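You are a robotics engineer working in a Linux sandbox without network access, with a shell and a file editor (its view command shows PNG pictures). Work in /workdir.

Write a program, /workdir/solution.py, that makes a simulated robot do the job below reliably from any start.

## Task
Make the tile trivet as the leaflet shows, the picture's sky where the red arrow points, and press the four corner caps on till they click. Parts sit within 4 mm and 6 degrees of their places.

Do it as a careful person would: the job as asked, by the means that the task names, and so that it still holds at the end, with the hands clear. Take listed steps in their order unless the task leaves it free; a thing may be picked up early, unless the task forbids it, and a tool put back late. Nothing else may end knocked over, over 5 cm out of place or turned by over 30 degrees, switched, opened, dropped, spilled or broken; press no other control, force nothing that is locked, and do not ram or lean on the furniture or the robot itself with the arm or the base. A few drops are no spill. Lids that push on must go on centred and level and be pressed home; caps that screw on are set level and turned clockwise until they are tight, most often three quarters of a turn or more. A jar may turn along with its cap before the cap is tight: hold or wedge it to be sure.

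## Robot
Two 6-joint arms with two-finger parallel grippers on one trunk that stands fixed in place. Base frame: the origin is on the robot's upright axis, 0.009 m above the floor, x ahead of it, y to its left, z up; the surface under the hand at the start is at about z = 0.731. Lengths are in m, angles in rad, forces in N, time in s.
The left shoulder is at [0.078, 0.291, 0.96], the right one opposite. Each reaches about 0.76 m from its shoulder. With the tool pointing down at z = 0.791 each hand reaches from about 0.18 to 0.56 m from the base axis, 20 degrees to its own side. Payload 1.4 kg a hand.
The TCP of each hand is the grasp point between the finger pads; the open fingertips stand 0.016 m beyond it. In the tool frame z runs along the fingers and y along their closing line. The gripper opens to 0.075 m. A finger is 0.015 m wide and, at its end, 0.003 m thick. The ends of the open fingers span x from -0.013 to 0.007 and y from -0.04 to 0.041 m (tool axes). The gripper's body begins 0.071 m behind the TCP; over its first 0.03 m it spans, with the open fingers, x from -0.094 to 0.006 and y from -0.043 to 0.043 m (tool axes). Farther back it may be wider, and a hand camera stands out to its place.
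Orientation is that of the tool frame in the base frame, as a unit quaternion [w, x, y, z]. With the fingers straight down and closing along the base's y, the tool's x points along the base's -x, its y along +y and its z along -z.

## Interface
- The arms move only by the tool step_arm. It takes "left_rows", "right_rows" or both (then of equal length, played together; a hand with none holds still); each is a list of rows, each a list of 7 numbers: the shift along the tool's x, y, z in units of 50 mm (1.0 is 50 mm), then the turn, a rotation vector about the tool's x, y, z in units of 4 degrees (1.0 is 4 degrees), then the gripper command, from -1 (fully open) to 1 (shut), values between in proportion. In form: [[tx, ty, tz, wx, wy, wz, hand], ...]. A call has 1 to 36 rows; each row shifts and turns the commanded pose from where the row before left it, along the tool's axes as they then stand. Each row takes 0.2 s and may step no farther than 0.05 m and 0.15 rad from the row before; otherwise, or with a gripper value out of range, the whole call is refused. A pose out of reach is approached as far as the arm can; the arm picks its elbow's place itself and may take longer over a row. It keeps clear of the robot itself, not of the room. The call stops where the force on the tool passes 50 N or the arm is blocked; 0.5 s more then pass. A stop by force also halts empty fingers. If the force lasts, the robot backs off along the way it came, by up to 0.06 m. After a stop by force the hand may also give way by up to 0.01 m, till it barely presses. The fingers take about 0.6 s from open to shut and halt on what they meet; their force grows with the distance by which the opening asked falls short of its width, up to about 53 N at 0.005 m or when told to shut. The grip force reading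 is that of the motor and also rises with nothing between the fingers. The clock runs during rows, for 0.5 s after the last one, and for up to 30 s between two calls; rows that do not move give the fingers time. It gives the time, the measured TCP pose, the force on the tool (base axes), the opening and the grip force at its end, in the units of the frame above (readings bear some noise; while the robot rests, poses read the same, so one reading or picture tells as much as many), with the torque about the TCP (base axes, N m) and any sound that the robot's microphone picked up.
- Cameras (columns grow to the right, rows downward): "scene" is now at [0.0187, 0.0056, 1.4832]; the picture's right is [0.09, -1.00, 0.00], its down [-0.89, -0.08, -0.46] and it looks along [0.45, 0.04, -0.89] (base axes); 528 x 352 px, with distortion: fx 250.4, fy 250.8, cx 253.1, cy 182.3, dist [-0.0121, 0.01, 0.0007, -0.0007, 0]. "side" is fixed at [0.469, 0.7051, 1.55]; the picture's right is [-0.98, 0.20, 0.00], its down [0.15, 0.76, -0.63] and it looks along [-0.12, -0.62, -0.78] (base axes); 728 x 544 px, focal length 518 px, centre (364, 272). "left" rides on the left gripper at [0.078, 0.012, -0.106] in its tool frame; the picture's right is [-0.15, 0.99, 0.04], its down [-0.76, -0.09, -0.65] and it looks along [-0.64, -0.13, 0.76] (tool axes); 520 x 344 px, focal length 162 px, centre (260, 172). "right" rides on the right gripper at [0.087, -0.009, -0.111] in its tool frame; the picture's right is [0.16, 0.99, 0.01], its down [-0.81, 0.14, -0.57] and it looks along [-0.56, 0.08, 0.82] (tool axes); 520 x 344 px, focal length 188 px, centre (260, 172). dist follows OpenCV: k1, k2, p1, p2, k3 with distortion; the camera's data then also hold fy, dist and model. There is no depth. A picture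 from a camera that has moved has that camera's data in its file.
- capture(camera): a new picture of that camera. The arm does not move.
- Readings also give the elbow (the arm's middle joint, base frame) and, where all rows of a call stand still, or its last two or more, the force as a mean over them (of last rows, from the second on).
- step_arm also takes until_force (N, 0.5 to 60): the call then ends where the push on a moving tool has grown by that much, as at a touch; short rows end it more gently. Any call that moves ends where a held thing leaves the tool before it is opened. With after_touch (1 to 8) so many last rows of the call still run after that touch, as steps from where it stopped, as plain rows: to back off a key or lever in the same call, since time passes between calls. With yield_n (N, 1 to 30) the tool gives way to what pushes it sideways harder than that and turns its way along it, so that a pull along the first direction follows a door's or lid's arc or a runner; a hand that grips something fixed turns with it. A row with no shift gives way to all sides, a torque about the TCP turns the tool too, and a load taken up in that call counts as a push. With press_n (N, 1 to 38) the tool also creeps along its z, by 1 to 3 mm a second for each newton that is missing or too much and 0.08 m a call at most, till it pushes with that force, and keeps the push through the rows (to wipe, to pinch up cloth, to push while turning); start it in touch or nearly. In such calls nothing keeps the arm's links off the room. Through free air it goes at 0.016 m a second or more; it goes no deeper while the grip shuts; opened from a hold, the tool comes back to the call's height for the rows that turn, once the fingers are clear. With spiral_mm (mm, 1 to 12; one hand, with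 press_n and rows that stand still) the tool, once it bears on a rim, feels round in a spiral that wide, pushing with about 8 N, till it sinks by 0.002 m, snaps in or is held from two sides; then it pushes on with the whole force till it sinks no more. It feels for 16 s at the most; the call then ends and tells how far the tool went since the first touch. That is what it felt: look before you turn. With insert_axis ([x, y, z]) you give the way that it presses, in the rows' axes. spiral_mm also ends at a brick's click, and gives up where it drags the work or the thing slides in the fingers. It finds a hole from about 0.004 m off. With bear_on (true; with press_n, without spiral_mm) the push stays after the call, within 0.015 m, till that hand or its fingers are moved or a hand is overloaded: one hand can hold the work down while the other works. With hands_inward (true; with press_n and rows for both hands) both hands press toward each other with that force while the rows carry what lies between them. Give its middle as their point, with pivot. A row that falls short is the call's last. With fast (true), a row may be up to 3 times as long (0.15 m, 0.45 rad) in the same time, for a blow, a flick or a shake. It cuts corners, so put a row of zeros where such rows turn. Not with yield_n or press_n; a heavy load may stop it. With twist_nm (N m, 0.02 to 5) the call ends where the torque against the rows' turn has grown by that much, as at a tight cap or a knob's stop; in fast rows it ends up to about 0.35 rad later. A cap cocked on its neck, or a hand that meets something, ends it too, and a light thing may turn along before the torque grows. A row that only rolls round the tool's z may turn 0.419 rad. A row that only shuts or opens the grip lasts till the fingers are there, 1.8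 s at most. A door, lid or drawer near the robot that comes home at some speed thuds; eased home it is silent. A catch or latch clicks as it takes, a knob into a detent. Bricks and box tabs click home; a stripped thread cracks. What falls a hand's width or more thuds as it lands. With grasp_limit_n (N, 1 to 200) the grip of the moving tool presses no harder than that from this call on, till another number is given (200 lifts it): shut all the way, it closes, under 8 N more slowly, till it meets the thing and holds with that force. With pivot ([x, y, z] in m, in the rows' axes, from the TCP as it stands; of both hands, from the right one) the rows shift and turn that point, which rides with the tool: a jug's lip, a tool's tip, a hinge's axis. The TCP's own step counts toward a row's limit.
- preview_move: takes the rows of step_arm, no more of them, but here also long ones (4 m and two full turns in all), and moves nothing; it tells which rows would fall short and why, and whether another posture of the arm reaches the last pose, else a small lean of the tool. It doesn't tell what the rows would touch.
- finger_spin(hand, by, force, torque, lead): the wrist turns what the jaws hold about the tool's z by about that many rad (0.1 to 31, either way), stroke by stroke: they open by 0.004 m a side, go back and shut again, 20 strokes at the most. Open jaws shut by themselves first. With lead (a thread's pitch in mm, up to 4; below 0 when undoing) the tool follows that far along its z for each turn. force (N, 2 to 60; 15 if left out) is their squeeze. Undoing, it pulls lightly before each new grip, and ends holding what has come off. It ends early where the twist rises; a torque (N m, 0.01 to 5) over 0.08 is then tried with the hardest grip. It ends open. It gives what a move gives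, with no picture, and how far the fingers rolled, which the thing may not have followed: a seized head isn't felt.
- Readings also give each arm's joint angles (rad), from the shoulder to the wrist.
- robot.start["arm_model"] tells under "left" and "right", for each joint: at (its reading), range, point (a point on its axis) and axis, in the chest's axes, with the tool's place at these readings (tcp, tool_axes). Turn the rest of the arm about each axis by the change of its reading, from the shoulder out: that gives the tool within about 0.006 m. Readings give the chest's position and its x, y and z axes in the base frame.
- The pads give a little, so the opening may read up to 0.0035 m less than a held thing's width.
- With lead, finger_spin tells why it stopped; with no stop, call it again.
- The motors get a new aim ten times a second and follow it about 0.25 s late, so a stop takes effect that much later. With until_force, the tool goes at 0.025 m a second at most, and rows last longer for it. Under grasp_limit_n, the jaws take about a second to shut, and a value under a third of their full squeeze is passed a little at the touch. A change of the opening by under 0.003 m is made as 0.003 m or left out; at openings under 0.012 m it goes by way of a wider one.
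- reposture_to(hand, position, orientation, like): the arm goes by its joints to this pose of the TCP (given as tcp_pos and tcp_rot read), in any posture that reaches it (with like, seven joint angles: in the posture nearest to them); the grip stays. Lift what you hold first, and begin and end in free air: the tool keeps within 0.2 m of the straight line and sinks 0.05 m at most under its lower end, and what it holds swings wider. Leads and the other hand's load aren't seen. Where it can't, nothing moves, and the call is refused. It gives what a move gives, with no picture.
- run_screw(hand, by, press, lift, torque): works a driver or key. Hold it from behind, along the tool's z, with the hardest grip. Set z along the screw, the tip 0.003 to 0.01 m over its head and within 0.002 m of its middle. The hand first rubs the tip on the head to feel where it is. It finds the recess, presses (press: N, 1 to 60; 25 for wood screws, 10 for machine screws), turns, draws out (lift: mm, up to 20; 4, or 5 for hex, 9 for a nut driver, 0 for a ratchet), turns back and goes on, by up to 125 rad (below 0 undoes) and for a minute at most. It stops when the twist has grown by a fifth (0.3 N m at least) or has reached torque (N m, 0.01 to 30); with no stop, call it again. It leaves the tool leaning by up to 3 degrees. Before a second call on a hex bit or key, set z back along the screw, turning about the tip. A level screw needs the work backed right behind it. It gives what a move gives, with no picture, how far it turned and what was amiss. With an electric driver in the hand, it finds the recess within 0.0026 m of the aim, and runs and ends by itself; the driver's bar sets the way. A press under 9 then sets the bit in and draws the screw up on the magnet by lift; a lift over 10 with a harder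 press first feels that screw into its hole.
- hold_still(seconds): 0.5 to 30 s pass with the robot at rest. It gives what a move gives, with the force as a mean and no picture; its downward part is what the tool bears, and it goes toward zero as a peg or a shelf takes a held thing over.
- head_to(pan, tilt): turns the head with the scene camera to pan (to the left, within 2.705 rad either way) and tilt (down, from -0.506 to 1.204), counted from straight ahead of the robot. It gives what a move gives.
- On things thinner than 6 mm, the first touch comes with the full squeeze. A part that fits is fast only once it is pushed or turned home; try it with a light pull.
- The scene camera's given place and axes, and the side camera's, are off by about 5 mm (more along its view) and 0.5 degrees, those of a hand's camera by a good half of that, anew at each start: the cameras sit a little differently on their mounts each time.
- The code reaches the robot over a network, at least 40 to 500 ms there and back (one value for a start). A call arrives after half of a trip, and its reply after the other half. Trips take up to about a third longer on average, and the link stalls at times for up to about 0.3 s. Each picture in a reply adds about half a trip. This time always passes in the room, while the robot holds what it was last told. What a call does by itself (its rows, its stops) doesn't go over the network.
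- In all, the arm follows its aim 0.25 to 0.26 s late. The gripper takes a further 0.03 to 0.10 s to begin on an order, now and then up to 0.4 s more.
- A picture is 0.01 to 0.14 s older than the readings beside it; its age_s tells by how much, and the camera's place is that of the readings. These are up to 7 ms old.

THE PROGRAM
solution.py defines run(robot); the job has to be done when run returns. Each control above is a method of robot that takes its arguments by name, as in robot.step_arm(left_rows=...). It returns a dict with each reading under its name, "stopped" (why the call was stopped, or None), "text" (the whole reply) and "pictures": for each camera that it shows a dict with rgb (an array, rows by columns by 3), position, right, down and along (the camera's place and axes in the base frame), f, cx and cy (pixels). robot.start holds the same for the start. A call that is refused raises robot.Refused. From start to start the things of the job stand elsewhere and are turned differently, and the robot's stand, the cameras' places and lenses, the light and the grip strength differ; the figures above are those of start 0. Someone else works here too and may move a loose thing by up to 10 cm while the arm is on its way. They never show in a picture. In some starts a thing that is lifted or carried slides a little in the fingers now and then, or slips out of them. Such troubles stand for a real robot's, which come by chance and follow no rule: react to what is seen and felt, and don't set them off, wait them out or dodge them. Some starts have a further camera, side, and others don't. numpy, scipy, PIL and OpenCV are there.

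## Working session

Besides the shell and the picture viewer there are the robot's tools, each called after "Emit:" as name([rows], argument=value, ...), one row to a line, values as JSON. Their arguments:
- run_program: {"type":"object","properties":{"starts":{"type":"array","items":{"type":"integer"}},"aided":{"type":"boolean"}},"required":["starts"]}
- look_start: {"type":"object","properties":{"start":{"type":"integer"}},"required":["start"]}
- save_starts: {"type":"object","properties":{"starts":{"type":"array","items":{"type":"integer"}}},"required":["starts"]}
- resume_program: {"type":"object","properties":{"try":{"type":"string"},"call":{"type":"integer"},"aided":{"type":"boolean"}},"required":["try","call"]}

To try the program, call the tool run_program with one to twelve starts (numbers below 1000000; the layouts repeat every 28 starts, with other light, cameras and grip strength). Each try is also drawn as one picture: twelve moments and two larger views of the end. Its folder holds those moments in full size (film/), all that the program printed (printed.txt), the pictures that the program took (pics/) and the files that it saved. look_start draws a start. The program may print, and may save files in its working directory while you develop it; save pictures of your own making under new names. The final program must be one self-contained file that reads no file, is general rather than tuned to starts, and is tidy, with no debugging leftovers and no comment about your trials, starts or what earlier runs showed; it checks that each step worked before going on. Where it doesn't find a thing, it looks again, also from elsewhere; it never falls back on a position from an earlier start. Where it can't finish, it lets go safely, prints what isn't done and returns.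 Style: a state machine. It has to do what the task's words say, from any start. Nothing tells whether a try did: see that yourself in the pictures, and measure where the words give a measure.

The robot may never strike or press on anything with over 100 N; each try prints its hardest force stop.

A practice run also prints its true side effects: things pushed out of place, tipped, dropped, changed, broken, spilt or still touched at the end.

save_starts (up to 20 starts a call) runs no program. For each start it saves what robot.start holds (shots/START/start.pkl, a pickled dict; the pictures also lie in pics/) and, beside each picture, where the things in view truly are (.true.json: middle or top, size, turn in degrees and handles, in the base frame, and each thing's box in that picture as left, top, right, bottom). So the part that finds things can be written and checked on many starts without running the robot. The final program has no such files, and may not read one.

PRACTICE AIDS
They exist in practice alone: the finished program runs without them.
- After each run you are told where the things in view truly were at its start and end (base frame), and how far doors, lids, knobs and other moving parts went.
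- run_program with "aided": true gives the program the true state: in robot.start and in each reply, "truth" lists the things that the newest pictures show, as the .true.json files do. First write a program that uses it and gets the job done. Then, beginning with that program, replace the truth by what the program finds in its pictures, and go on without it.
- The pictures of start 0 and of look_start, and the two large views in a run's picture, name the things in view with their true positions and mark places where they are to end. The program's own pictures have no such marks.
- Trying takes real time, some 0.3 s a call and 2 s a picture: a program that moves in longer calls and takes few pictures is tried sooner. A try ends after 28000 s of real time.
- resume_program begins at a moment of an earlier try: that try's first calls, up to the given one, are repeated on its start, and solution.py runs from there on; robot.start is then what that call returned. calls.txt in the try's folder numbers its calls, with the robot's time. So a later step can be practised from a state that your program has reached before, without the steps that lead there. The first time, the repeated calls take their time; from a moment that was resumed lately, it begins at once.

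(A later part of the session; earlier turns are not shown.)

View /workdir/v/a.png

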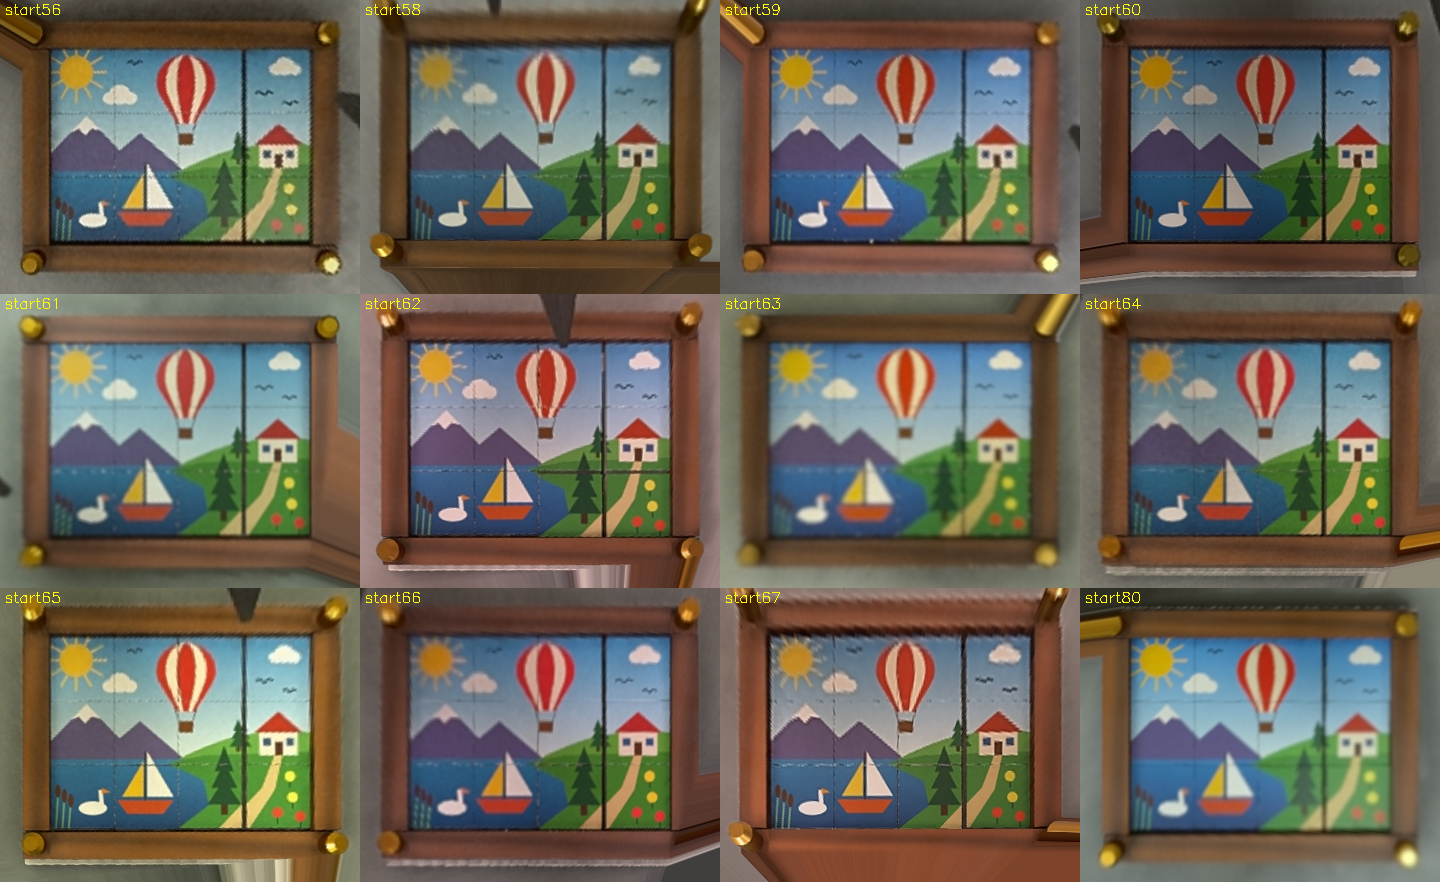

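```bash
cd /workdir && wc -l src/*.py && cat src/40*.py
```

```text
    25 src/00_head.py
   137 src/10_geometry.py
    57 src/20_picture.py
   160 src/22_shapes.py
   227 src/30_vision.py
   218 src/40_arm.py
   296 src/50_table.py
   302 src/60_plan.py
   190 src/70_skills.py
   237 src/75_build.py
   274 src/80_job.py
     3 src/90_run.py
  2126 total
# ---------------------------------------------------------------- the arms

TIP = shift(z=0.016)
WIDEST = 0.075
ROW_UNITS = np.repeat([0.05, 4 * DEG], 3)
LOST_MOTION = np.array([0.0052, 0.0055, 0.001, 0.001, 0.0033, 0.002])  # to friction and play
STIFFNESS = np.array([70, 70, 70, 10, 10, 10])  # of the joints, in N m per rad
HARDEST_PRESS = 45
FINGER = MM * np.array([[9, -1.5, 17], [-9, -1.5, 17], [9, 5, 17], [9, 14, -15], [9, 34, -52],
                        [9, 34, -72], [-90, -1.5, -72]])
PALM = MM * np.array([[8, 70, -58], [8, -70, -58], [0, 60, -160], [0, -60, -160]])


def hand_at(spot, tilt=0.0, roll=0.0):
    """The tool pose with the fingertips at a spot, closing along its y, leaning along its x."""
    return spot @ spin(X, roll) @ spin(Y, -np.asarray(tilt)) @ DOWN @ inverse(TIP)


def windup_for(side, joints, force):
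    """How far the aim has to lead the joints for the fingertips to bear straight down."""
    heights = (forward(side, joints[..., None, :] + 1e-4 * np.eye(7, 6)) @ TIP)[..., 2, 3]
    return force * (heights[..., 6:] - heights[..., :6]) / 1e-4 / STIFFNESS


class Arm:
    """One arm with its gripper and camera. Its poses are true ones, not readings."""

    overhang = 0.0  # how much farther the fingertips stand out than the camera's views suggest

    def __init__(self, robot, side):
        self.robot, self.side = robot, side
        self.errors = np.zeros(len(ERROR_SPREAD))
        self.swing, self.lead, self.windup = 0.0, np.zeros(6), np.zeros(6)
        self.note(robot.start)
        self.opening, self.clicked = self.width, False
        self.load = self.hold = None  # the part in the fingers, and its pose in the tool's frame

    def note(self, reply):
        w, x, y, z = reply[self.side + "_tcp_rot"]
        self.reading = shift(*reply[self.side + "_tcp_pos"])
        self.reading[:3, :3] = Rotation.from_quat([x, y, z, w]).as_matrix()
        self.joints = backward(self.side, self.reading)
        # The first joint's link trails its motor by the play in the gear.
        self.swing = np.clip(self.swing, self.joints[0] - BACKLASH, self.joints[0] + BACKLASH)
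        self.joints[0] = self.swing
        self.width = reply[self.side + "_width"]

    @property
    def pose(self):
        return self.pose_at(self.joints)

    def pose_at(self, joints):
        return true_pose(self.side, joints, self.errors) @ shift(z=self.overhang)

    def joints_for(self, pose):
        pose = inverse(arm_mount(self.side, self.errors)) @ pose @ shift(z=-self.overhang)
        joints = backward(self.side, pose, JOINTS_LOW[2] + max(self.errors[2], 0))
        return joints - joint_errors(joints - joint_errors(joints, self.errors), self.errors)

    def reaches(self, pose, margin=0.06):
        joints, margin = self.joints_for(pose), margin * np.array([1, 1, 3, 1, 1, 1])
        return ((joints > JOINTS_LOW + margin) & (joints < JOINTS_HIGH - margin)).all(-1)

    def play(self, steps):
        """Sends steps (shift and turn in the tool's axes) as rows; returns the last reply."""
        rows = [[*(step / ROW_UNITS).tolist(), float(1 - 2 * min(self.opening / WIDEST, 1))]
                for step in steps]
        for first in range(0, len(rows), 36):
            reply = self.robot.step_arm(**{self.side + "_rows": rows[first:first + 36]})
            self.note(reply)
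            self.clicked |= any(sound in str(reply.get("heard")) for sound in ("snap", "click"))
            if reply["stopped"]:
                self.lead = self.windup = np.zeros(6)
                raise Setback(reply["stopped"])
        return reply

    def drive(self, joints):
        """Sends a row for each set of joint angles, aiming ahead by the motion that gets lost."""
        aims = [self.joints + self.lead]
        for before, after in zip([self.joints, *joints], joints):
            self.lead = np.clip(self.lead + 1.5 * (after - before), -LOST_MOTION, LOST_MOTION)
            aims.append(after + self.lead)
        aims = forward(self.side, np.array(aims))
        return self.play(between(aims[:-1], aims[1:]))

    def follow(self, path, stride):
        """Moves through closely spaced poses, slowing down toward the last."""
        joints = np.r_[[self.joints], self.joints_for(path).clip(JOINTS_LOW, JOINTS_HIGH)]
        poses = forward(self.side, joints)
        steps = between(poses[:-1], poses[1:])
        rows = np.r_[0, np.cumsum(np.maximum(length(steps[:, :3]) / stride, length(steps[:, 3:]) / 0.11))]
        left = np.r_[np.arange(int(rows[-1]), 0, -1), 0.3, 0]
        marks = rows[-1] - left[left <= rows[-1]]
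        return self.drive(np.column_stack([np.interp(marks, rows, joint) for joint in joints.T]))

    def go(self, goal, stride=0.012):
        """Moves along a straight line."""
        self.follow(straight(self.pose, goal), stride)

    def route(self, goal, pull):
        """Poses on a way to the goal that draws in by pull, but keeps off the arm's own column."""
        shoulder, stage = SHOULDERS[self.side], np.linspace(-0.25, 1.25, 90)
        share = stage.clip(0, 1)
        poses = self.pose_at(self.joints + np.outer(share, self.joints_for(goal) - self.joints))
        swung = origin(poses) - shoulder
        x, y, z = (swung[0] + np.outer(share, swung[-1] - swung[0])).T
        radius = np.maximum(np.hypot(x, y) - pull * (1 - 4 * np.abs(stage - share)),
                            np.minimum(length(swung[:, :2]), 0.3))
        bearing = np.arctan2(y, x)
        poses = spin(Z, bearing - np.arctan2(swung[:, 1], swung[:, 0])) @ poses
        poses[:, :3, 3] = shoulder + np.c_[radius * np.cos(bearing), radius * np.sin(bearing), z]
        return poses

    def settle(self, goal, tolerance, most_strain=0.025):
        """Goes to the goal and takes up what the soft joints leave over.

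        Returns the strain: how far beyond the goal that has put the aim.
        """
        strain = np.zeros(3)
        self.go(goal)
        for attempt in range(6):
            miss = origin(goal) - origin(self.pose)
            if length(miss) < tolerance * (1 + 0.15 * attempt):
                break
            strain += miss
            if length(strain) > most_strain:
                raise Setback("something is in the hand's way")
            self.go(goal)
        return strain

    def nudge(self, vector, stride=0.005):
        """Shifts the aim by a vector; against something, that makes a light push."""
        return self.follow(straight(self.pose, shift(*vector) @ self.pose), stride)

    def stir(self, radius):
        """Leads the aim round a level spiral, out and back in."""
        angle = np.linspace(0, 4 * np.pi, 60)
        out = radius * np.sin(angle / 4)
        self.follow(shift(out * np.cos(angle), out * np.sin(angle)) @ self.pose, 0.005)

    def press(self, force):
        """Winds the joints up so that the resting fingertips bear straight down with this force."""
        windup = windup_for(self.side, self.joints, force)
        rows = int(np.abs(windup - self.windup).sum() / 0.04) + 3
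        aims = forward(self.side, self.joints + np.linspace(self.windup, windup, rows))
        reply = self.play(np.r_[between(aims[:-1], aims[1:]), np.zeros((1, 6))])
        if not force or "out of reach" not in reply["text"]:
            self.windup = windup

    def press_home(self):
        """Bears down harder and harder until there is a click, and tells whether there was."""
        for force in range(10, HARDEST_PRESS + 1, 5):
            if not self.clicked:
                self.press(force)
        self.press(0)
        return self.clicked

    def grip(self, opening):
        self.opening = opening
        self.play(np.zeros((2, 6)))

    def holds(self):
        return self.load is not None and self.width > self.load.shape.thinnest - 4 * MM

    def camera_at(self, joints, mount, errors):
        return true_pose(self.side, joints, errors) @ mount @ from_twist(errors[CAMERA_MOUNT])

    def look(self):
        picture = self.robot.capture(camera=self.side)["pictures"][self.side]
        self.mount = inverse(self.reading) @ camera_pose(picture)
        pose, view = self.pose, View(picture, self.camera_at(self.joints, self.mount, self.errors))
        for hand in 1, -1:
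            view.blank(carried(pose, (FINGER + [0, self.width / 2, 0]) * [1, hand, 1]))
        view.blank(carried(pose, PALM))
        return view


def sightings_in(looks, shape, board, least):
    """For each arm's good looks at the board: joints, camera mount and the board in that camera."""
    sightings = {arm: [] for arm, *_ in looks}
    for arm, joints, mount, view in looks:
        view.pose = arm.camera_at(joints, mount, arm.errors)
        guess, _ = view.search(shape, board, 0.06, SMALL_TURNS["board"], 3 * MM)
        found, share = view.fit(shape, guess, np.repeat([0.02, 0.1], 3), radii=(10, 6, 4, 2, 2))
        if share > 0.8:
            sightings[arm].append((joints, mount, inverse(view.pose) @ found))
    if min(map(len, sightings.values())) < least:
        raise Setback("too few good views of the board")
    return sightings


def calibrate(sightings, board):
    """Finds the arms' errors from their sightings of the resting board.

    Returns the board's true pose and the factor by which the kit is larger than assumed.
    """
    arms = list(sightings)
    spread = np.r_[0.012, 0.012, 0.02, 0.008, 0.03, np.tile(ERROR_SPREAD, len(arms))]
    noise = np.repeat([0.35 * MM, 0.09 * DEG], 3)

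    def unpack(values):
        values = values * spread
        return board @ level(*values[:4]), 1 + values[4], values[5:].reshape(len(arms), -1)

    def misfit(values):
        place, factor, all_errors = unpack(values)
        misses = [values]
        for arm, errors in zip(arms, all_errors):
            joints, mounts, seen = map(np.array, zip(*sightings[arm]))
            seen[:, :3, 3] *= factor
            misses += list(between(place, arm.camera_at(joints, mounts, errors) @ seen) / noise)
        return np.concatenate(misses)

    place, factor, all_errors = unpack(least_squares(misfit, 0 * spread, loss="soft_l1", f_scale=2,
                                                     ftol=1e-5).x)
    for arm, errors in zip(arms, all_errors):
        arm.errors = errors
    return place, factor
```

```bash
cd /workdir && cat src/80*.py src/90*.py
```

```text
# ---------------------------------------------------------------- the job

MOST_SETBACKS, MOST_MOVES, MOST_INSPECTIONS = 12, 50, 4  # for one step of the leaflet


def lookouts(arm, board):
    """Poses well above the table from which the arm's camera sees the board, the best first."""
    random = np.random.default_rng(1)
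    x, y, z, turn, tilt, roll = random.uniform([-0.2, -0.2, 0.07, -2.6, -0.3, -0.45],
                                               [0.06, 0.2, 0.18, 2.6, 0.7, 0.45], (8000, 6)).T
    poses = hand_at(shift(*origin(board)) @ level(x, y, z, turn), tilt, roll)
    poses = poses[arm.reaches(poses, 0.1)]
    hand = carried(poses, hand_points(0))
    poses = poses[(hand[..., 0].min(1) > 0.22) & (hand[..., 0].max(1) < board[0, 3] + 0.12)
                  & (hand[..., 2].min(1) > board[2, 3] + 0.06)]
    marks = carried(board, np.c_[tuple(combinations(np.linspace(-0.1, 0.1, 7), np.linspace(-0.08, 0.08, 5), 0))])
    arm.grip(0)
    shown = arm.look().shows(carried(arm.pose @ inverse(poses), marks)).mean(1)
    sight = origin(poses @ arm.mount) - origin(board)
    good = (shown > 0.8) & (length(sight) < 0.33) & (sight[:, 2] > 0.6 * length(sight))
    if not good.any():
        raise Setback("the board is too far away to look at")
    return poses[good][(length(sight) + length(sight[:, :2]) - 10 * shown)[good].argsort()]


def varied(arm, poses, count):
    """So many of the poses, with postures as different as can be."""
    joints = arm.joints_for(poses) * [3, 2, 1.5, 1.5, 2, 0.8]
    chosen = [length(joints - joints.mean(0)).argmin()]
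    while len(chosen) < count:
        chosen.append(length(joints[:, None] - joints[chosen]).min(1).argmax())
    return poses[sorted(chosen, key=lambda index: joints[index, 5])]


class Job(Builder):
    """The state machine. Each state is a method that returns the next one, or None at the end."""

    def __init__(self, robot):
        super().__init__(robot)
        self.steps, self.done = leaflet(MM), []
        self.move, self.ungauged, self.maybe_fallen = None, list(self.arms), []
        self.setbacks = self.moves = self.unseen = self.inspections_due = 0

    def run(self, state):
        while state:
            try:
                state = state()
            except (Setback, self.robot.Refused) as trouble:
                print("Setback:", trouble)
                self.setbacks += 1
                state = self.recover if self.setbacks < MOST_SETBACKS else self.give_up

    def measure_up(self):
        """Finds the board, and from views of it the kit's scale and the arms' errors."""
        scene = self.overview([0.0, 0.0, 0.4, -0.4][self.setbacks % 4])
        face = TABLE_HEIGHT + BOARD_HEIGHT * MM
        eye, seen = origin(scene.pose), find_board(scene, board_shape(1), face)
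        scale = (eye[2] - face) / (eye[2] - seen[2, 3])
        board = rough = level(*eye + scale * (origin(seen) - eye), heading(seen))
        looks = []
        for arm in self.arms:
            for pose in varied(arm, lookouts(arm, board), 12 + self.setbacks):
                self.call(arm, pose)
                view = arm.look()
                looks.append((arm, arm.joints, arm.mount, view))
        scene = self.overview(self.pan)
        if length(between(seen, find_board(scene, board_shape(1), face))[[0, 1, 5]] * [1, 1, 0.1]) > 3 * MM:
            raise Setback("the board was moved")
        for least in 1, 3, 8:  # each round makes the board easier to find in the next
            board, factor = calibrate(sightings_in(looks, board_shape(scale), board, least), rough)
        table = Table(self.arms, scale * factor, board)
        self.scene_error = (inverse(scene.pose) @ board
                            @ inverse(find_board(scene, table.board.shape, face)) @ scene.pose)
        table.find_surface(self.overview())
        self.table, self.steps, self.setbacks = table, leaflet(table.unit), 0
        return self.survey

    def survey(self):
        """Brings the knowledge of the table up to date."""
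        if not self.steps:
            return self.finish
        table, view = self.table, self.overview()
        table.review(view, undisturbed=not self.setbacks)
        table.discover([view], GOOD_LIKENESS)
        self.unseen = min(self.unseen, len(table.missing()))
        return self.plan if self.wanted() and len(table.missing()) == self.unseen else self.look_around

    def look_around(self):
        """Searches for missing parts from elsewhere: with the head turned, then with the hands."""
        table = self.table
        views = [self.overview(pan) for pan in (0.55, -0.55, 0.0)][::-1]
        table.discover(views, GOOD_LIKENESS)
        if table.missing():
            views.append(self.view_board())
            if table.missing()[-1].name == "cap":
                table.spot_on_board(views[-1], table.missing()[-1])
        if table.missing():
            for arm in self.arms:
                arm.opening, outward = 0, np.sign(SHOULDERS[arm.side][1])
                for y in 0.58, 0.36, 0.12:
                    self.call(arm, hand_at(level(0.32, y * outward, table.height + 0.13, 1.2 * outward)))
                    views.append(arm.look())
            table.discover(views, FAIR_LIKENESS)
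        self.unseen = len(table.missing())
        return self.plan

    def plan(self):
        """Chooses the next move: first room and reach for the board, then the leaflet's step."""
        table = self.table
        self.moves += 1
        if self.moves > MOST_MOVES:
            return self.give_up
        if self.ungauged:
            return self.feel_board
        board, reserved = table.board.pose, False
        in_the_way = ([part for part in table.loose() if not table.on_table(part)]
                      or table.lying_in(table.area([table.board], -6 * MM)))
        if not in_the_way and step_costs(table, self.steps, board[None]).max() > AWKWARD_SLOT:
            self.move, swept = best_tow(table, self.steps)
            if self.move.cost < 0:
                board, reserved, in_the_way = self.move.goal, swept, table.lying_in(swept)
                if not in_the_way:
                    return self.move_board
        parts = in_the_way or self.wanted()
        if not parts:
            raise Setback(f"no {self.steps[0][0]} in sight")
        if not in_the_way and self.inspections_due and self.laid_tiles() and self.steps[0][0] != "cap":
            return self.inspect
        options, slots = [], dict(self.steps[::-1])
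        for part in parts:
            if not in_the_way:
                options.append((best_build(table, part, slots[part.name]), self.build))
            if min((move.cost for move, _ in options), default=np.inf) > DETOUR_COST:
                options.append((best_detour(table, part, slots[part.name], board, reserved), self.move_over))
        if all(hard_to_grasp(table, part) for part in parts):
            options += [(best_drag(table, part), self.draw_in) for part in parts]
        self.move, state = min(options, key=lambda option: option[0].cost)
        if self.move.cost > HOPELESS:
            self.table.doubt(self.move.part)
            raise Setback(f"cannot get at the {self.move.part.name}")
        return self.right_cap if state == self.build and self.move.part in self.maybe_fallen else state

    def feel_board(self):
        if self.setbacks < 3:
            self.gauge(self.ungauged[-1])
        self.ungauged.pop()
        return self.survey

    def move_board(self):
        self.tow(self.move)
        self.table.board.pose = self.move.goal
        return self.survey

    def draw_in(self):
        self.suspect_caps()
        self.drag(self.move)
        return self.survey

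    def move_over(self):
        self.pick(self.move)
        self.put_down(self.move.goal)
        return self.survey

    def right_cap(self):
        """Sees how a cap lies and turns it toward upright; short of room, moves it elsewhere first."""
        table, part = self.table, self.move.part
        top = self.cap_top(part)
        if top[2] > 0.5 or not top.any() and self.moves > MOST_MOVES / 5:
            self.maybe_fallen.remove(part)
            return self.build
        self.move = best_turn(table, part, top)
        if self.move.cost > AWKWARD_GRASP:
            self.move = best_detour(table, part, self.steps[0][1], table.board.pose,
                                    table.area([table.board, part], 0.07) | (MAP_X < 0.28) | (MAP_X > 0.5), top)
        return self.move_over

    def build(self):
        """Does the leaflet's next step."""
        _, arm, part, _, goal = self.move
        board = self.table.board
        slot = inverse(board.pose) @ goal
        self.pick(self.move)
        self.travel(arm, raised(goal @ inverse(arm.hold), 0.036))
        self.inspections_due = MOST_INSPECTIONS
        {"rail": self.fit_rail, "tile": self.lay_tile, "cap": self.press_cap}[part.shape.kind](part, slot)
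        self.done.append((self.steps.pop(0), part, board.shape))
        part.slot, board.shape = slot, board.shape.joined(part.shape, slot)
        self.setbacks = self.moves = 0
        self.table.vain_tries.clear()
        if part.shape.kind != "tile" or len(self.laid_tiles()) % 4:
            self.inspections_due = 0  # only after a setback or a full row
        return self.survey

    def inspect(self):
        """Looks over the laid tiles; one that has shifted is pushed back, one that is gone laid anew."""
        self.inspections_due -= 1
        board, (gone, shifted) = self.table.board, self.faults()
        in_front = [part for part in self.laid_tiles()[-4:] if part in shifted]
        if gone:
            while gone[0].slot is not None:
                step, part, board.shape = self.done.pop()
                part.slot = None
                self.steps.insert(0, step)
        elif in_front:
            self.true_up(in_front[0], in_front[0].slot)
        else:
            self.inspections_due = 0
        return self.survey

    def recover(self):
        """Gets the working hand empty and clear of the work."""
        arm, table = self.arm, self.table
        if table is None:
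            return self.measure_up
        table.vain_tries.append(arm.pose)
        self.suspect_caps()
        if arm.holds():
            self.rise(0.03)
            places, cramped = resting_places(table, arm.load)
            hands = places @ inverse(arm.hold)
            cost = (effort(table, table.relief(arm.load), arm, hands, arm.width + JAW_ROOM) + cramped
                    + mistrust(table, hands) + 5 * length(origin(places) - origin(arm.pose)))
            self.put_down(places[cost.argmin()])
        elif arm.pose[2, 3] < table.height + 0.12:
            self.let_go()
        arm.load = arm.hold = None
        return self.survey

    def finish(self):
        """Takes a last look at the trivet and clears the hands."""
        self.overview()
        for part in self.faults()[0]:
            print("Not done: the", part.name, "is out of its place")
        self.overview()

    def give_up(self):
        print("Not done:", ", ".join(name for name, _ in self.steps))
        for leave in self.recover, self.overview:
            try:
                leave()
            except (Setback, self.robot.Refused) as trouble:
                print("While clearing the hands:", trouble)

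    def suspect_caps(self):
        """A cap that is dragged or dropped may fall over, and caps cannot be told apart."""
        if self.move and self.move.part.name == "cap":
            self.maybe_fallen = [part for part in self.table.parts if part.name == "cap"]

    def wanted(self):
        """The loose parts that would do for the next step."""
        return [part for part in self.table.loose() if part.name == self.steps[0][0]]

    def laid_tiles(self):
        return [part for part in self.table.built() if part.shape.kind == "tile"]

    def view_board(self):
        """A picture of the whole board from the nearer hand."""
        board = self.table.board.pose
        arm = min(self.arms, key=lambda arm: length(origin(board) - SHOULDERS[arm.side]))
        self.park(arm)
        self.call(arm, lookouts(arm, board)[0])
        return arm.look()

    def faults(self):
        """The laid tiles that are gone, and those that have shifted."""
        view = self.view_board()
        board, gone, shifted = self.sight_board(view), [], []
        for part in self.laid_tiles():
            (x, y, turn), score = self.misplacement(view, board, part, part.slot)
            if score < 0.3:
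                gone.append(part)
            elif np.hypot(x, y) > 4 * MM or abs(turn) > 6.5 * DEG:
                shifted.append(part)
        return gone, shifted
def run(robot):
    job = Job(robot)
    job.run(job.measure_up)
```

```bash
cd /workdir && cat src/00*.py src/10*.py src/20*.py src/22*.py
```

```text
"""Builds the tile trivet with a two-armed robot.

The scene camera finds the parts; the hand cameras measure them closely and, by looking at
the board, also tell how far the arms truly are from their readings. A state machine
(class Job) works through the leaflet's steps and checks each one before the next.

Poses are 4x4 matrices in the base frame; most helpers take whole stacks of them.
"""
import collections
import copy

import cv2
import numpy as np
from scipy import ndimage
from scipy.optimize import least_squares, linprog
from scipy.spatial.transform import Rotation

MM = 0.001
DEG = np.pi / 180
X, Y, Z = 0, 1, 2
UP = np.array([0.0, 0.0, 1.0])


class Setback(Exception):
    """A step did not work out; the job lets go, looks again and retries."""
# ---------------------------------------------------------------- geometry

def shift(x=0.0, y=0.0, z=0.0):
    place = np.stack(np.broadcast_arrays(x, y, z), -1)
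    pose = np.tile(np.eye(4), place.shape[:-1] + (1, 1))
    pose[..., :3, 3] = place
    return pose


def spin(axis, angle):
    pose = np.tile(np.eye(4), np.shape(angle) + (1, 1))
    i, j = (axis + 1) % 3, (axis + 2) % 3
    pose[..., i, i] = pose[..., j, j] = np.cos(angle)
    pose[..., j, i] = np.sin(angle)
    pose[..., i, j] = -np.sin(angle)
    return pose


def level(x, y, z, yaw):
    return shift(x, y, z) @ spin(Z, yaw)


def raised(pose, height):
    return shift(z=height) @ pose


def inverse(pose):
    return np.linalg.inv(pose)


def origin(pose):
    return pose[..., :3, 3]


def heading(pose):
    return np.arctan2(pose[..., 1, 0], pose[..., 0, 0])


def flat(pose, height):
    """The pose made level and brought to a height."""
    return level(pose[..., 0, 3], pose[..., 1, 3], height, heading(pose))


def length(vector):
    return np.linalg.norm(vector, axis=-1)


def carried(pose, points):
    """Points (n x 3) given in the pose's frame, in the frame that the pose is given in."""
    return points @ np.swapaxes(pose[..., :3, :3], -1, -2) + pose[..., None, :3, 3]


def from_twist(twist):
    """The pose for a shift and a rotation vector."""
    pose = shift(*twist[:3])
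    pose[:3, :3] = Rotation.from_rotvec(twist[3:]).as_matrix()
    return pose


def between(start, end):
    """The shift and rotation vector that lead from start to end, in the axes of start."""
    step = inverse(start) @ end
    return np.concatenate([origin(step), Rotation.from_matrix(step[..., :3, :3]).as_rotvec()], -1)


def straight(start, end):
    """Poses along the straight line from start to end."""
    whole = between(start, end)
    return np.array([start @ from_twist(share * whole) for share in np.linspace(0.1, 1, 10)])


def combinations(*choices):
    """One flat array for each list of choices; together they run through all combinations."""
    return [grid.ravel() for grid in np.meshgrid(*choices, indexing="ij")]


# ---------------------------------------------------------------- kinematics

SHOULDERS = {"left": np.array([0.06, 0.3, 0.96]), "right": np.array([0.06, -0.3, 0.96])}
CRANK, UPPER_ARM, FOREARM, WRIST_LINK, ELBOW_BEND = 0.02, 0.264, 0.2522, 0.074, 0.2402
WRIST = shift(-0.044, 0, -0.1663)
DOWN = spin(Y, np.pi)
JOINTS_LOW = np.array([-2.5, -1.5, 0.42, -1.5, -1.5, -2.02])
JOINTS_HIGH = np.array([2.5, 2.0, 3.0, 1.5, 1.5, 2.02])
BACKLASH = 0.12 * DEG
# Likely size of an arm's errors: joint offsets, sag, the camera's mount and the arm's own mount.
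OFFSETS, SAG, CAMERA_MOUNT, ARM_MOUNT = slice(0, 6), slice(6, 10), slice(10, 16), slice(16, 22)
ERROR_SPREAD = np.repeat([0.02, 0.05, 0.03, 0.1, 0.003, 0.005, 0.005, 0.02, 0.001],
                         [3, 3, 2, 2, 3, 3, 3, 2, 1])


def forward(side, joints):
    """The tool's pose at these joint angles."""
    q = np.moveaxis(joints, -1, 0)
    return (shift(*SHOULDERS[side]) @ spin(Z, q[0]) @ shift(CRANK)
            @ spin(Y, q[1]) @ shift(z=UPPER_ARM)
            @ spin(Y, q[2] - ELBOW_BEND) @ shift(z=FOREARM)
            @ spin(Y, q[3] + ELBOW_BEND) @ shift(z=WRIST_LINK)
            @ DOWN @ spin(X, q[4]) @ spin(Z, q[5]) @ DOWN @ inverse(WRIST))


def backward(side, pose, straightest=ELBOW_BEND):
    """The joint angles for a tool pose; out of reach, the tool falls short at the same height."""
    x, y, z = np.moveaxis(origin(pose @ WRIST) - SHOULDERS[side], -1, 0)
    swing = np.arctan2(y, x)
    hand = spin(Z, -swing) @ pose @ DOWN
    pitch = np.arctan2(hand[..., 0, 2], hand[..., 2, 2])
    out = np.hypot(x, y) - CRANK + WRIST_LINK * np.sin(pitch)
    up = z + WRIST_LINK * np.cos(pitch)
    cosine = (out ** 2 + up ** 2 - UPPER_ARM ** 2 - FOREARM ** 2) / (2 * UPPER_ARM * FOREARM)
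    excess = np.maximum(cosine - np.cos(straightest - ELBOW_BEND), 0)
    out = np.sqrt(np.maximum(out ** 2 - 2 * UPPER_ARM * FOREARM * excess, 0))
    elbow = np.arccos(np.clip(cosine - excess, -1, 1))
    lift = np.arctan2(out, up) - np.arctan2(FOREARM * np.sin(elbow),
                                            UPPER_ARM + FOREARM * np.cos(elbow))
    return np.stack([swing, lift, elbow + ELBOW_BEND, pitch + np.pi - lift - elbow - ELBOW_BEND,
                     -np.arcsin(hand[..., 1, 2]),
                     np.arctan2(hand[..., 1, 0], hand[..., 1, 1])], -1)


def joint_errors(joints, errors):
    """True minus read joint angles: a fixed offset each, and sag under the arm's weight."""
    q = np.moveaxis(joints, -1, 0)
    wrist = 0.12 * np.sin(q[1] + q[2] + q[3]) * np.cos(q[4])
    elbow = wrist + 0.5 * np.sin(q[1] + q[2] - ELBOW_BEND)
    shoulder = elbow + 0.9 * np.sin(q[1])
    sag = np.zeros_like(joints)
    sag[..., 1:5] = np.stack([shoulder, elbow, wrist, 0.12 * np.sin(q[4])], -1) * errors[SAG]
    return errors[OFFSETS] + sag


def arm_mount(side, errors):
    return shift(*SHOULDERS[side]) @ from_twist(errors[ARM_MOUNT]) @ shift(*-SHOULDERS[side])


def true_pose(side, joints, errors):
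    return arm_mount(side, errors) @ forward(side, joints + joint_errors(joints, errors))
# ---------------------------------------------------------------- the kit

# The trivet's picture, sky up: 4 x 3 tiles of 16 x 16 letters.
PICTURE = """
---y--y--y------------------------------------------------------
---y-yyyy-----------------------rRryM--------------------:------
y--yYYYYY--yy-----------------RPrRRPrR=----------------:WWW.----
-yyYYYYYYYy:--------==------MRrWRRRrWrRM--------------:.WWWW.:--
--yYYYYYYYy-----------------RRWWRRRRWWRR-------------:WWWWWWW.::
yyYYYYYYYYPyyy::::--::-----RRrWWRRRRWWrRR-------::-:-:WWWWWWWW::
--YYYYYYYYy::::::::::::::::RRWWPRRRRWWrRR-------:::::::......:::
--yYYYYYYYy--:::::::::::::yRRWWPRRRRPWPRR-------::::::::::::::::
-yyYYYYYYPyy::::::::::::::rRRWWPRRRRPWPRR---::::::::::::::::::::
y--yYYYYP:::y:::WW.:::::::rRRWWPRRRRPWPRR--:::::::::::::::::::::
:--y--y:yy:::::WWWWW:::::::RRWWPRRRRWWrRR::::::::::-:--:::::::::
:-yy--y::y:::.WWWWWWW.:::::rRrWWRRRRWWRRr:::::::::::-:::::::::::
::y:::y::::::WWWWWWWW.::::::RRWWRRRrWPRR::::::::::::::::::::::::
::::::y::::::.WWWWWWW.::::::rRPWRRRrWrRy:::::::::::::::::----:::
:::::::::::::::..........:::.RrWRRRrWRR:::::::::::::::::::::.:::
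::::::::::::::::.............rRWrRRPPR::::::::::................
...............................RPRRWRr::::::::::................
........WW.....................rWRRPR:::::::::::................
.......WWWW....................:.rrry::::::::::.................
......WWWWWW.......................::::................RR.......
......M.W.MM:......................:...........:......RRRR......
....-MMM:MMMM:.......:M:........BBBg..........:G.....RRRRRR.....
...:MMMMMMMMMM:.....:MMM:.......BBBg..........gF...rRRRRRRRRr...
..:MMMMMMMMMMMM:...-MMMMM:......BBBg..........GF..rRRRRRRRRRRr..
.:MMMMMMMMMMMMMM:.MMMMMMMM:...................GF.ygWWWWWWWWWWggg
:MMMMMMMMMMMMMMMMMMMMMMMMMMM................ygFFgggW..WWWW..Wggg
MMMMMMMMMMMMMMMMMMMMMMMMMMMMM............ygggGFFgggW==WPPW~=Wggg
MMMMMMMMMMMMMMMMMMMMMMMMMMMMMM.........ygggGgGFFGggW::WBBW::Wggg
MMMMMMMMMMMMMMMMMMMMMMMMMMMMMMM.....yggggggFggGFgggWWWWBBWWWWggg
MMMMMMMMMMMMMMMMMMMMMMMM:MMMMMMM..ygggggggGFGGGggggWWWWBBWWWWgGG
MMMMMMMMMMMMMMMMMMMMMMMM.MMMMMMMMggGGGGGGGFFFGGGGGGggggPPggggGGG
=======================M..=====MGGGGGGGGGGFFFGGGGGGGGGyPPGGGGGGG
=================----=PgWW.----=GGGGGGGGGGFFFFGGGGGGGgyygGGGGGGG
=====================yYgWWW-=====GGGGGGGGGFFFGGGGGGGGgPygGggGGGG
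=====================YYgWWWW=======~GGGGGGFFFGGGGGGGGyPyGgPPgGGG
====================yYYgWWWW:========~GGGFFFFFGGGGGGgPPyGgPPgGGG
=~===~~=~~==~~=~====YYYgWWWWW-========GGGFFFFFGGGGGGyPPgGGggGGGG
~B~~~~~~~~~~~~~~===PYYYgWWWWW.========~GGFFFFFFGGGGgyPPgGGGGGGGG
~B~F~~~~~~~~:RM~==yYYYYgWWWWWW-=======~GGGFFFFGGGGGyPPyGGGGGGGGG
~BFB~~~~~~~~.M~~==PYYYYgWWWWWW.=~=====~GGFFFFFGGGGyPPPgGGGgPgGGG
~~~BBF~~~~~~.-~~==MMMMM~========~~~~~~~GFFFFFFFGGyPPPyGGGGgYPGGG
~~~~BF~~-:.:.-~~=RRRRRRRRRRRRRM=~~~~~~~~FFFFFFFFyPPPygGGGGgggGGG
~~~~~~~.WWWWW.~~=MRRRRRRRRRRRR==~~~~~~~GGGGBGGGgPPPPgGGGGGGGGGGG
~~~~~~~.WWWWWW~~~~RRRRRRRRRRR~==~~~~~~GGGGGBGGgPPPPyGGgBBGGGGgGG
~~~~~~~~-...:~~~~~~MMMMMMMMMM~~~~~~~~GGGGGGFGgPPPPygGGBRBgGGBBBg
~~~~~~~~~~~~~~~~~~~~~~~~~~~~~~~~~~~GGGGGGGGGgPPPPPgGGGgBgGGGBRBg
~~~~~~~~~~~~~~~~~~~~~~~~~~~~~~~~~~GGGGGGGGGgPPPPPyGGGGGGGGGGgBgG
~~~~~~~~~~~~~~~~~~~~~~~~~~~~~~~~~GGGGGGGGGgPPPPPygGGGGGGGGGGGGGg
"""
PALETTE = {".": (165, 196, 208), ":": (118, 168, 198), "-": (82, 146, 186), "=": (50, 108, 148),
           "~": (40, 80, 116), "W": (232, 230, 216), "Y": (222, 172, 25), "y": (160, 168, 115),
           "R": (196, 48, 40), "M": (92, 85, 124), "G": (70, 128, 46), "g": (100, 156, 63),
           "F": (38, 74, 40), "P": (208, 178, 112), "B": (92, 55, 35), "r": (212, 135, 118)}
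TABLE, WHITE, BEIGE, RED = (125, 130, 122), (235, 232, 222), (224, 208, 178), (195, 55, 45)
WOOD, BRASS = (125, 78, 52), (165, 125, 55)
ARROW = np.array([[0, 54.8], [-31.3, 7.25], [-11.8, 7.25], [-11.8, -50.5],
                  [11.8, -50.5], [11.8, 7.25], [31.3, 7.25]])
CORNERS = np.array([[-1, 1], [1, 1], [1, -1], [-1, -1]])
PEGS = CORNERS * [107.0, 83.0]
FIELD, GRID, TILE_WIDTH = np.array([96.8, 72.8]), 48.4, 47.7
BOARD_HEIGHT, PEG_HEIGHT, RAIL_HEIGHT, TILE_HEIGHT = 14, 22, 14, 10
CAP_PROFILE = [(8, 0), (8, 8.5), (5.2, 11.5)]


def box(half_x, half_y, bottom, top, x=0, y=0):
    return [[x - half_x, y - half_y, bottom], [x + half_x, y + half_y, top]]


def grown(boxes, margin):
    return boxes + np.array([[-margin], [margin]])


def stroke(start, end, z=0, drawn=False):
    """Edge samples along a line: point, direction, and whether it is a thin drawn line."""
    run = np.subtract(end, start)
    span = length(run)
    return [[*(start + run * at / span), z, *run / span, 0, drawn]
            for at in np.linspace(2, span - 2, int(span / 3) + 1)]


def outline(corners, z=0):
    return sum((stroke(a, b, z) for a, b in zip(corners, np.roll(corners, 1, 0))), [])


def circle(radius, z, x=0, count=24):
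    return [[x + radius * np.cos(a), radius * np.sin(a), z, -np.sin(a), np.cos(a), 0, False]
            for a in np.arange(count) * 2 * np.pi / count]


def clear_of(edges, boxes):
    """The edge samples that do not lie against the side of one of the boxes."""
    near, points = boxes + MM * np.array([[-1.3, -1.3, 0.5], [1.3, 1.3, 0.5]]), edges[:, None, :3]
    return edges[~((points > near[:, 0]) & (points < near[:, 1])).all(2).any(1)]


class Shape:
    """A kind of part: its bulk as boxes, its edges, and its look from above.

    It is described in nominal millimetres and kept in metres, at the kit's scale.
    """

    def __init__(self, kind, scale, boxes, edges, face, rim=6):
        self.kind, self.unit = kind, scale * MM
        self.boxes = np.array(boxes) * self.unit
        self.edges = np.array(edges) * np.repeat([self.unit, 1], [3, 4])
        self.face = face * self.unit
        self.size = self.boxes[:, 1].max(0)
        self.thinnest = self.size[2] if kind == "cap" else 2 * self.size[1]  # between the fingers
        self.underside = np.c_[tuple(combinations(np.linspace(-1, 1, 13), [-1, 0, 1], 0))] * self.size
        columns, rows = 2 * np.int32(np.round(self.size[:2] / self.unit) + rim)
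        self.look = np.full((rows, columns, 3), TABLE, np.float32)
        self.middle = np.array([columns - 1, rows - 1]) / 2
        self.radius = length(self.middle) * self.unit

    def paint(self, corners, colour):
        inside = corners - 0.5 * np.sign(corners) + self.middle
        cv2.fillPoly(self.look, [np.int32(np.round(inside))], colour)

    def pattern(self, turn, cell, half):
        """The look, turned and resampled, as zero-mean tones, and the weight of each cell."""
        warp = cv2.getRotationMatrix2D(self.middle, -turn / DEG, self.unit / cell)
        warp[:, 2] += half - self.middle
        size = (2 * half + 1,) * 2
        soft = cv2.GaussianBlur(self.look, (0, 0), 0.75 * cell / self.unit)
        pattern = tones(cv2.warpAffine(soft, warp, size, borderMode=cv2.BORDER_REPLICATE))
        pattern[..., 1:] = cv2.GaussianBlur(pattern, (0, 0), 0.9)[..., 1:]  # cameras smear colour
        weight = cv2.warpAffine(np.ones(soft.shape[:2], np.float32), warp, size)
        return pattern - np.tensordot(weight, pattern) / weight.sum(), weight

    def joined(self, other, slot):
        """This shape with another one built in, square to its axes; a seam is no edge."""
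        whole, edges = copy.copy(self), other.edges
        if other.kind == "cap":
            slot, edges = shift(*origin(slot)), edges[:0]
        boxes = np.sort(carried(slot, other.boxes), 1)
        edges = np.c_[carried(slot, edges[:, :3]), edges[:, 3:6] @ slot[:3, :3].T, edges[:, 6:]]
        whole.boxes = np.r_[self.boxes, boxes]
        whole.edges = np.r_[clear_of(self.edges, boxes), clear_of(edges, self.boxes)]
        whole.face += 0.2 * (other.face - whole.face)
        warp = cv2.getRotationMatrix2D(other.middle, -heading(slot) / DEG, 1)
        warp[:, 2] += self.middle - other.middle + origin(slot)[:2] / self.unit
        look = cv2.warpAffine(other.look, warp, self.look.shape[1::-1], flags=cv2.INTER_NEAREST,
                              borderValue=TABLE)
        whole.look = np.where((look == TABLE).all(2, keepdims=True), self.look, look)
        return whole

    def excerpt(self, other, slot):
        """The other shape as it looks in its slot in this one, with its surroundings."""
        piece = copy.copy(other)
        piece.look = cv2.getRectSubPix(self.look, other.look.shape[1::-1],
                                       self.middle + origin(slot)[:2] / self.unit)
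        return piece

    def trimmed(self):
        """The shape as it looks on top of other things: for a tile, without the table round it."""
        piece = copy.copy(self)
        if self.kind == "tile":
            piece.look, piece.middle = self.look[6:-6, 6:-6], self.middle - 6
        return piece

    def edges_from(self, eye):
        """The edge samples that an eye at this point of the shape's frame sees."""
        points = self.edges[:, :3]
        if self.kind == "cap":
            shadow = (points - eye)[:, :2] / (eye - points)[:, 2:]
            return self.edges[cv2.convexHull(shadow.astype(np.float32), returnPoints=False)[:, 0]]
        return self.edges[~shaded(eye, points, grown(self.boxes, -0.2 * MM))]


def board_shape(scale):
    rim, field = CORNERS * [121, 97], CORNERS * [96.5, 72.4]
    lines = sum([stroke((x, -72), (x, 72), drawn=True) for x in (-GRID, 0, GRID)]
                + [stroke((-96, y), (96, y), drawn=True) for y in (-GRID / 2, GRID / 2)], [])
    lines = [s for s in lines if cv2.pointPolygonTest(np.float32(ARROW), s[:2], True) < -4]
    boxes = [box(121, 97, -BOARD_HEIGHT, 0)] + [box(3, 3, 0, PEG_HEIGHT, *peg) for peg in PEGS]
    edges = outline(rim) + outline(rim, -BOARD_HEIGHT) + outline(field) + outline(ARROW) + lines
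    shape = Shape("board", scale, boxes, edges, 0, rim=12)
    for corners, colour in (rim, WHITE), (field, BEIGE), (ARROW, RED):
        shape.paint(corners, colour)
    return shape


def rail_shape(scale, long):
    """A long rail has its half laps on top, a short one below."""
    hole, lap = (PEGS[1, 0], RAIL_HEIGHT) if long else (PEGS[1, 1], RAIL_HEIGHT / 2)
    whole, middle = CORNERS * [hole + 10, 9.8], CORNERS * [hole - 10.3, 9.8]
    edges = outline(whole if long else middle, RAIL_HEIGHT)
    for end in -1, 1:
        edges += circle(3.4, lap, end * hole) + stroke(*middle[:2] * end)
        if not long:
            corners = CORNERS * [10, 9.8] * end + [end * hole, 0]
            edges += sum((stroke(a, b, lap) for a, b in zip(corners, corners[1:])), [])
    boxes = [box(*middle[1], 0, RAIL_HEIGHT), box(*whole[1], lap - RAIL_HEIGHT / 2, lap)]
    shape = Shape("rail", scale, boxes, edges, RAIL_HEIGHT, rim=10)
    shape.paint(whole, WOOD)
    return shape


def tile_shape(scale, row, column):
    shape = Shape("tile", scale, [box(23.9, 23.9, 0, TILE_HEIGHT)],
                  outline(CORNERS * 23.45, TILE_HEIGHT), TILE_HEIGHT)
    lines = PICTURE.split()[16 * row:16 * row + 16]
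    face = [[PALETTE[letter] for letter in line[16 * column:16 * column + 16]] for line in lines]
    shape.look[6:-6, 6:-6] = np.kron(face[::-1], np.ones((3, 3, 1)))
    return shape


def cap_shape(scale):
    radius, height = np.max(CAP_PROFILE, 0)
    edges = sum((circle(*ring, count=48) for ring in CAP_PROFILE), [])
    shape = Shape("cap", scale, [box(radius, radius, 0, height)], edges, height / 2, rim=8)
    shape.paint(np.array(circle(radius + 0.5, 0))[:, :2], BRASS)
    return shape
```

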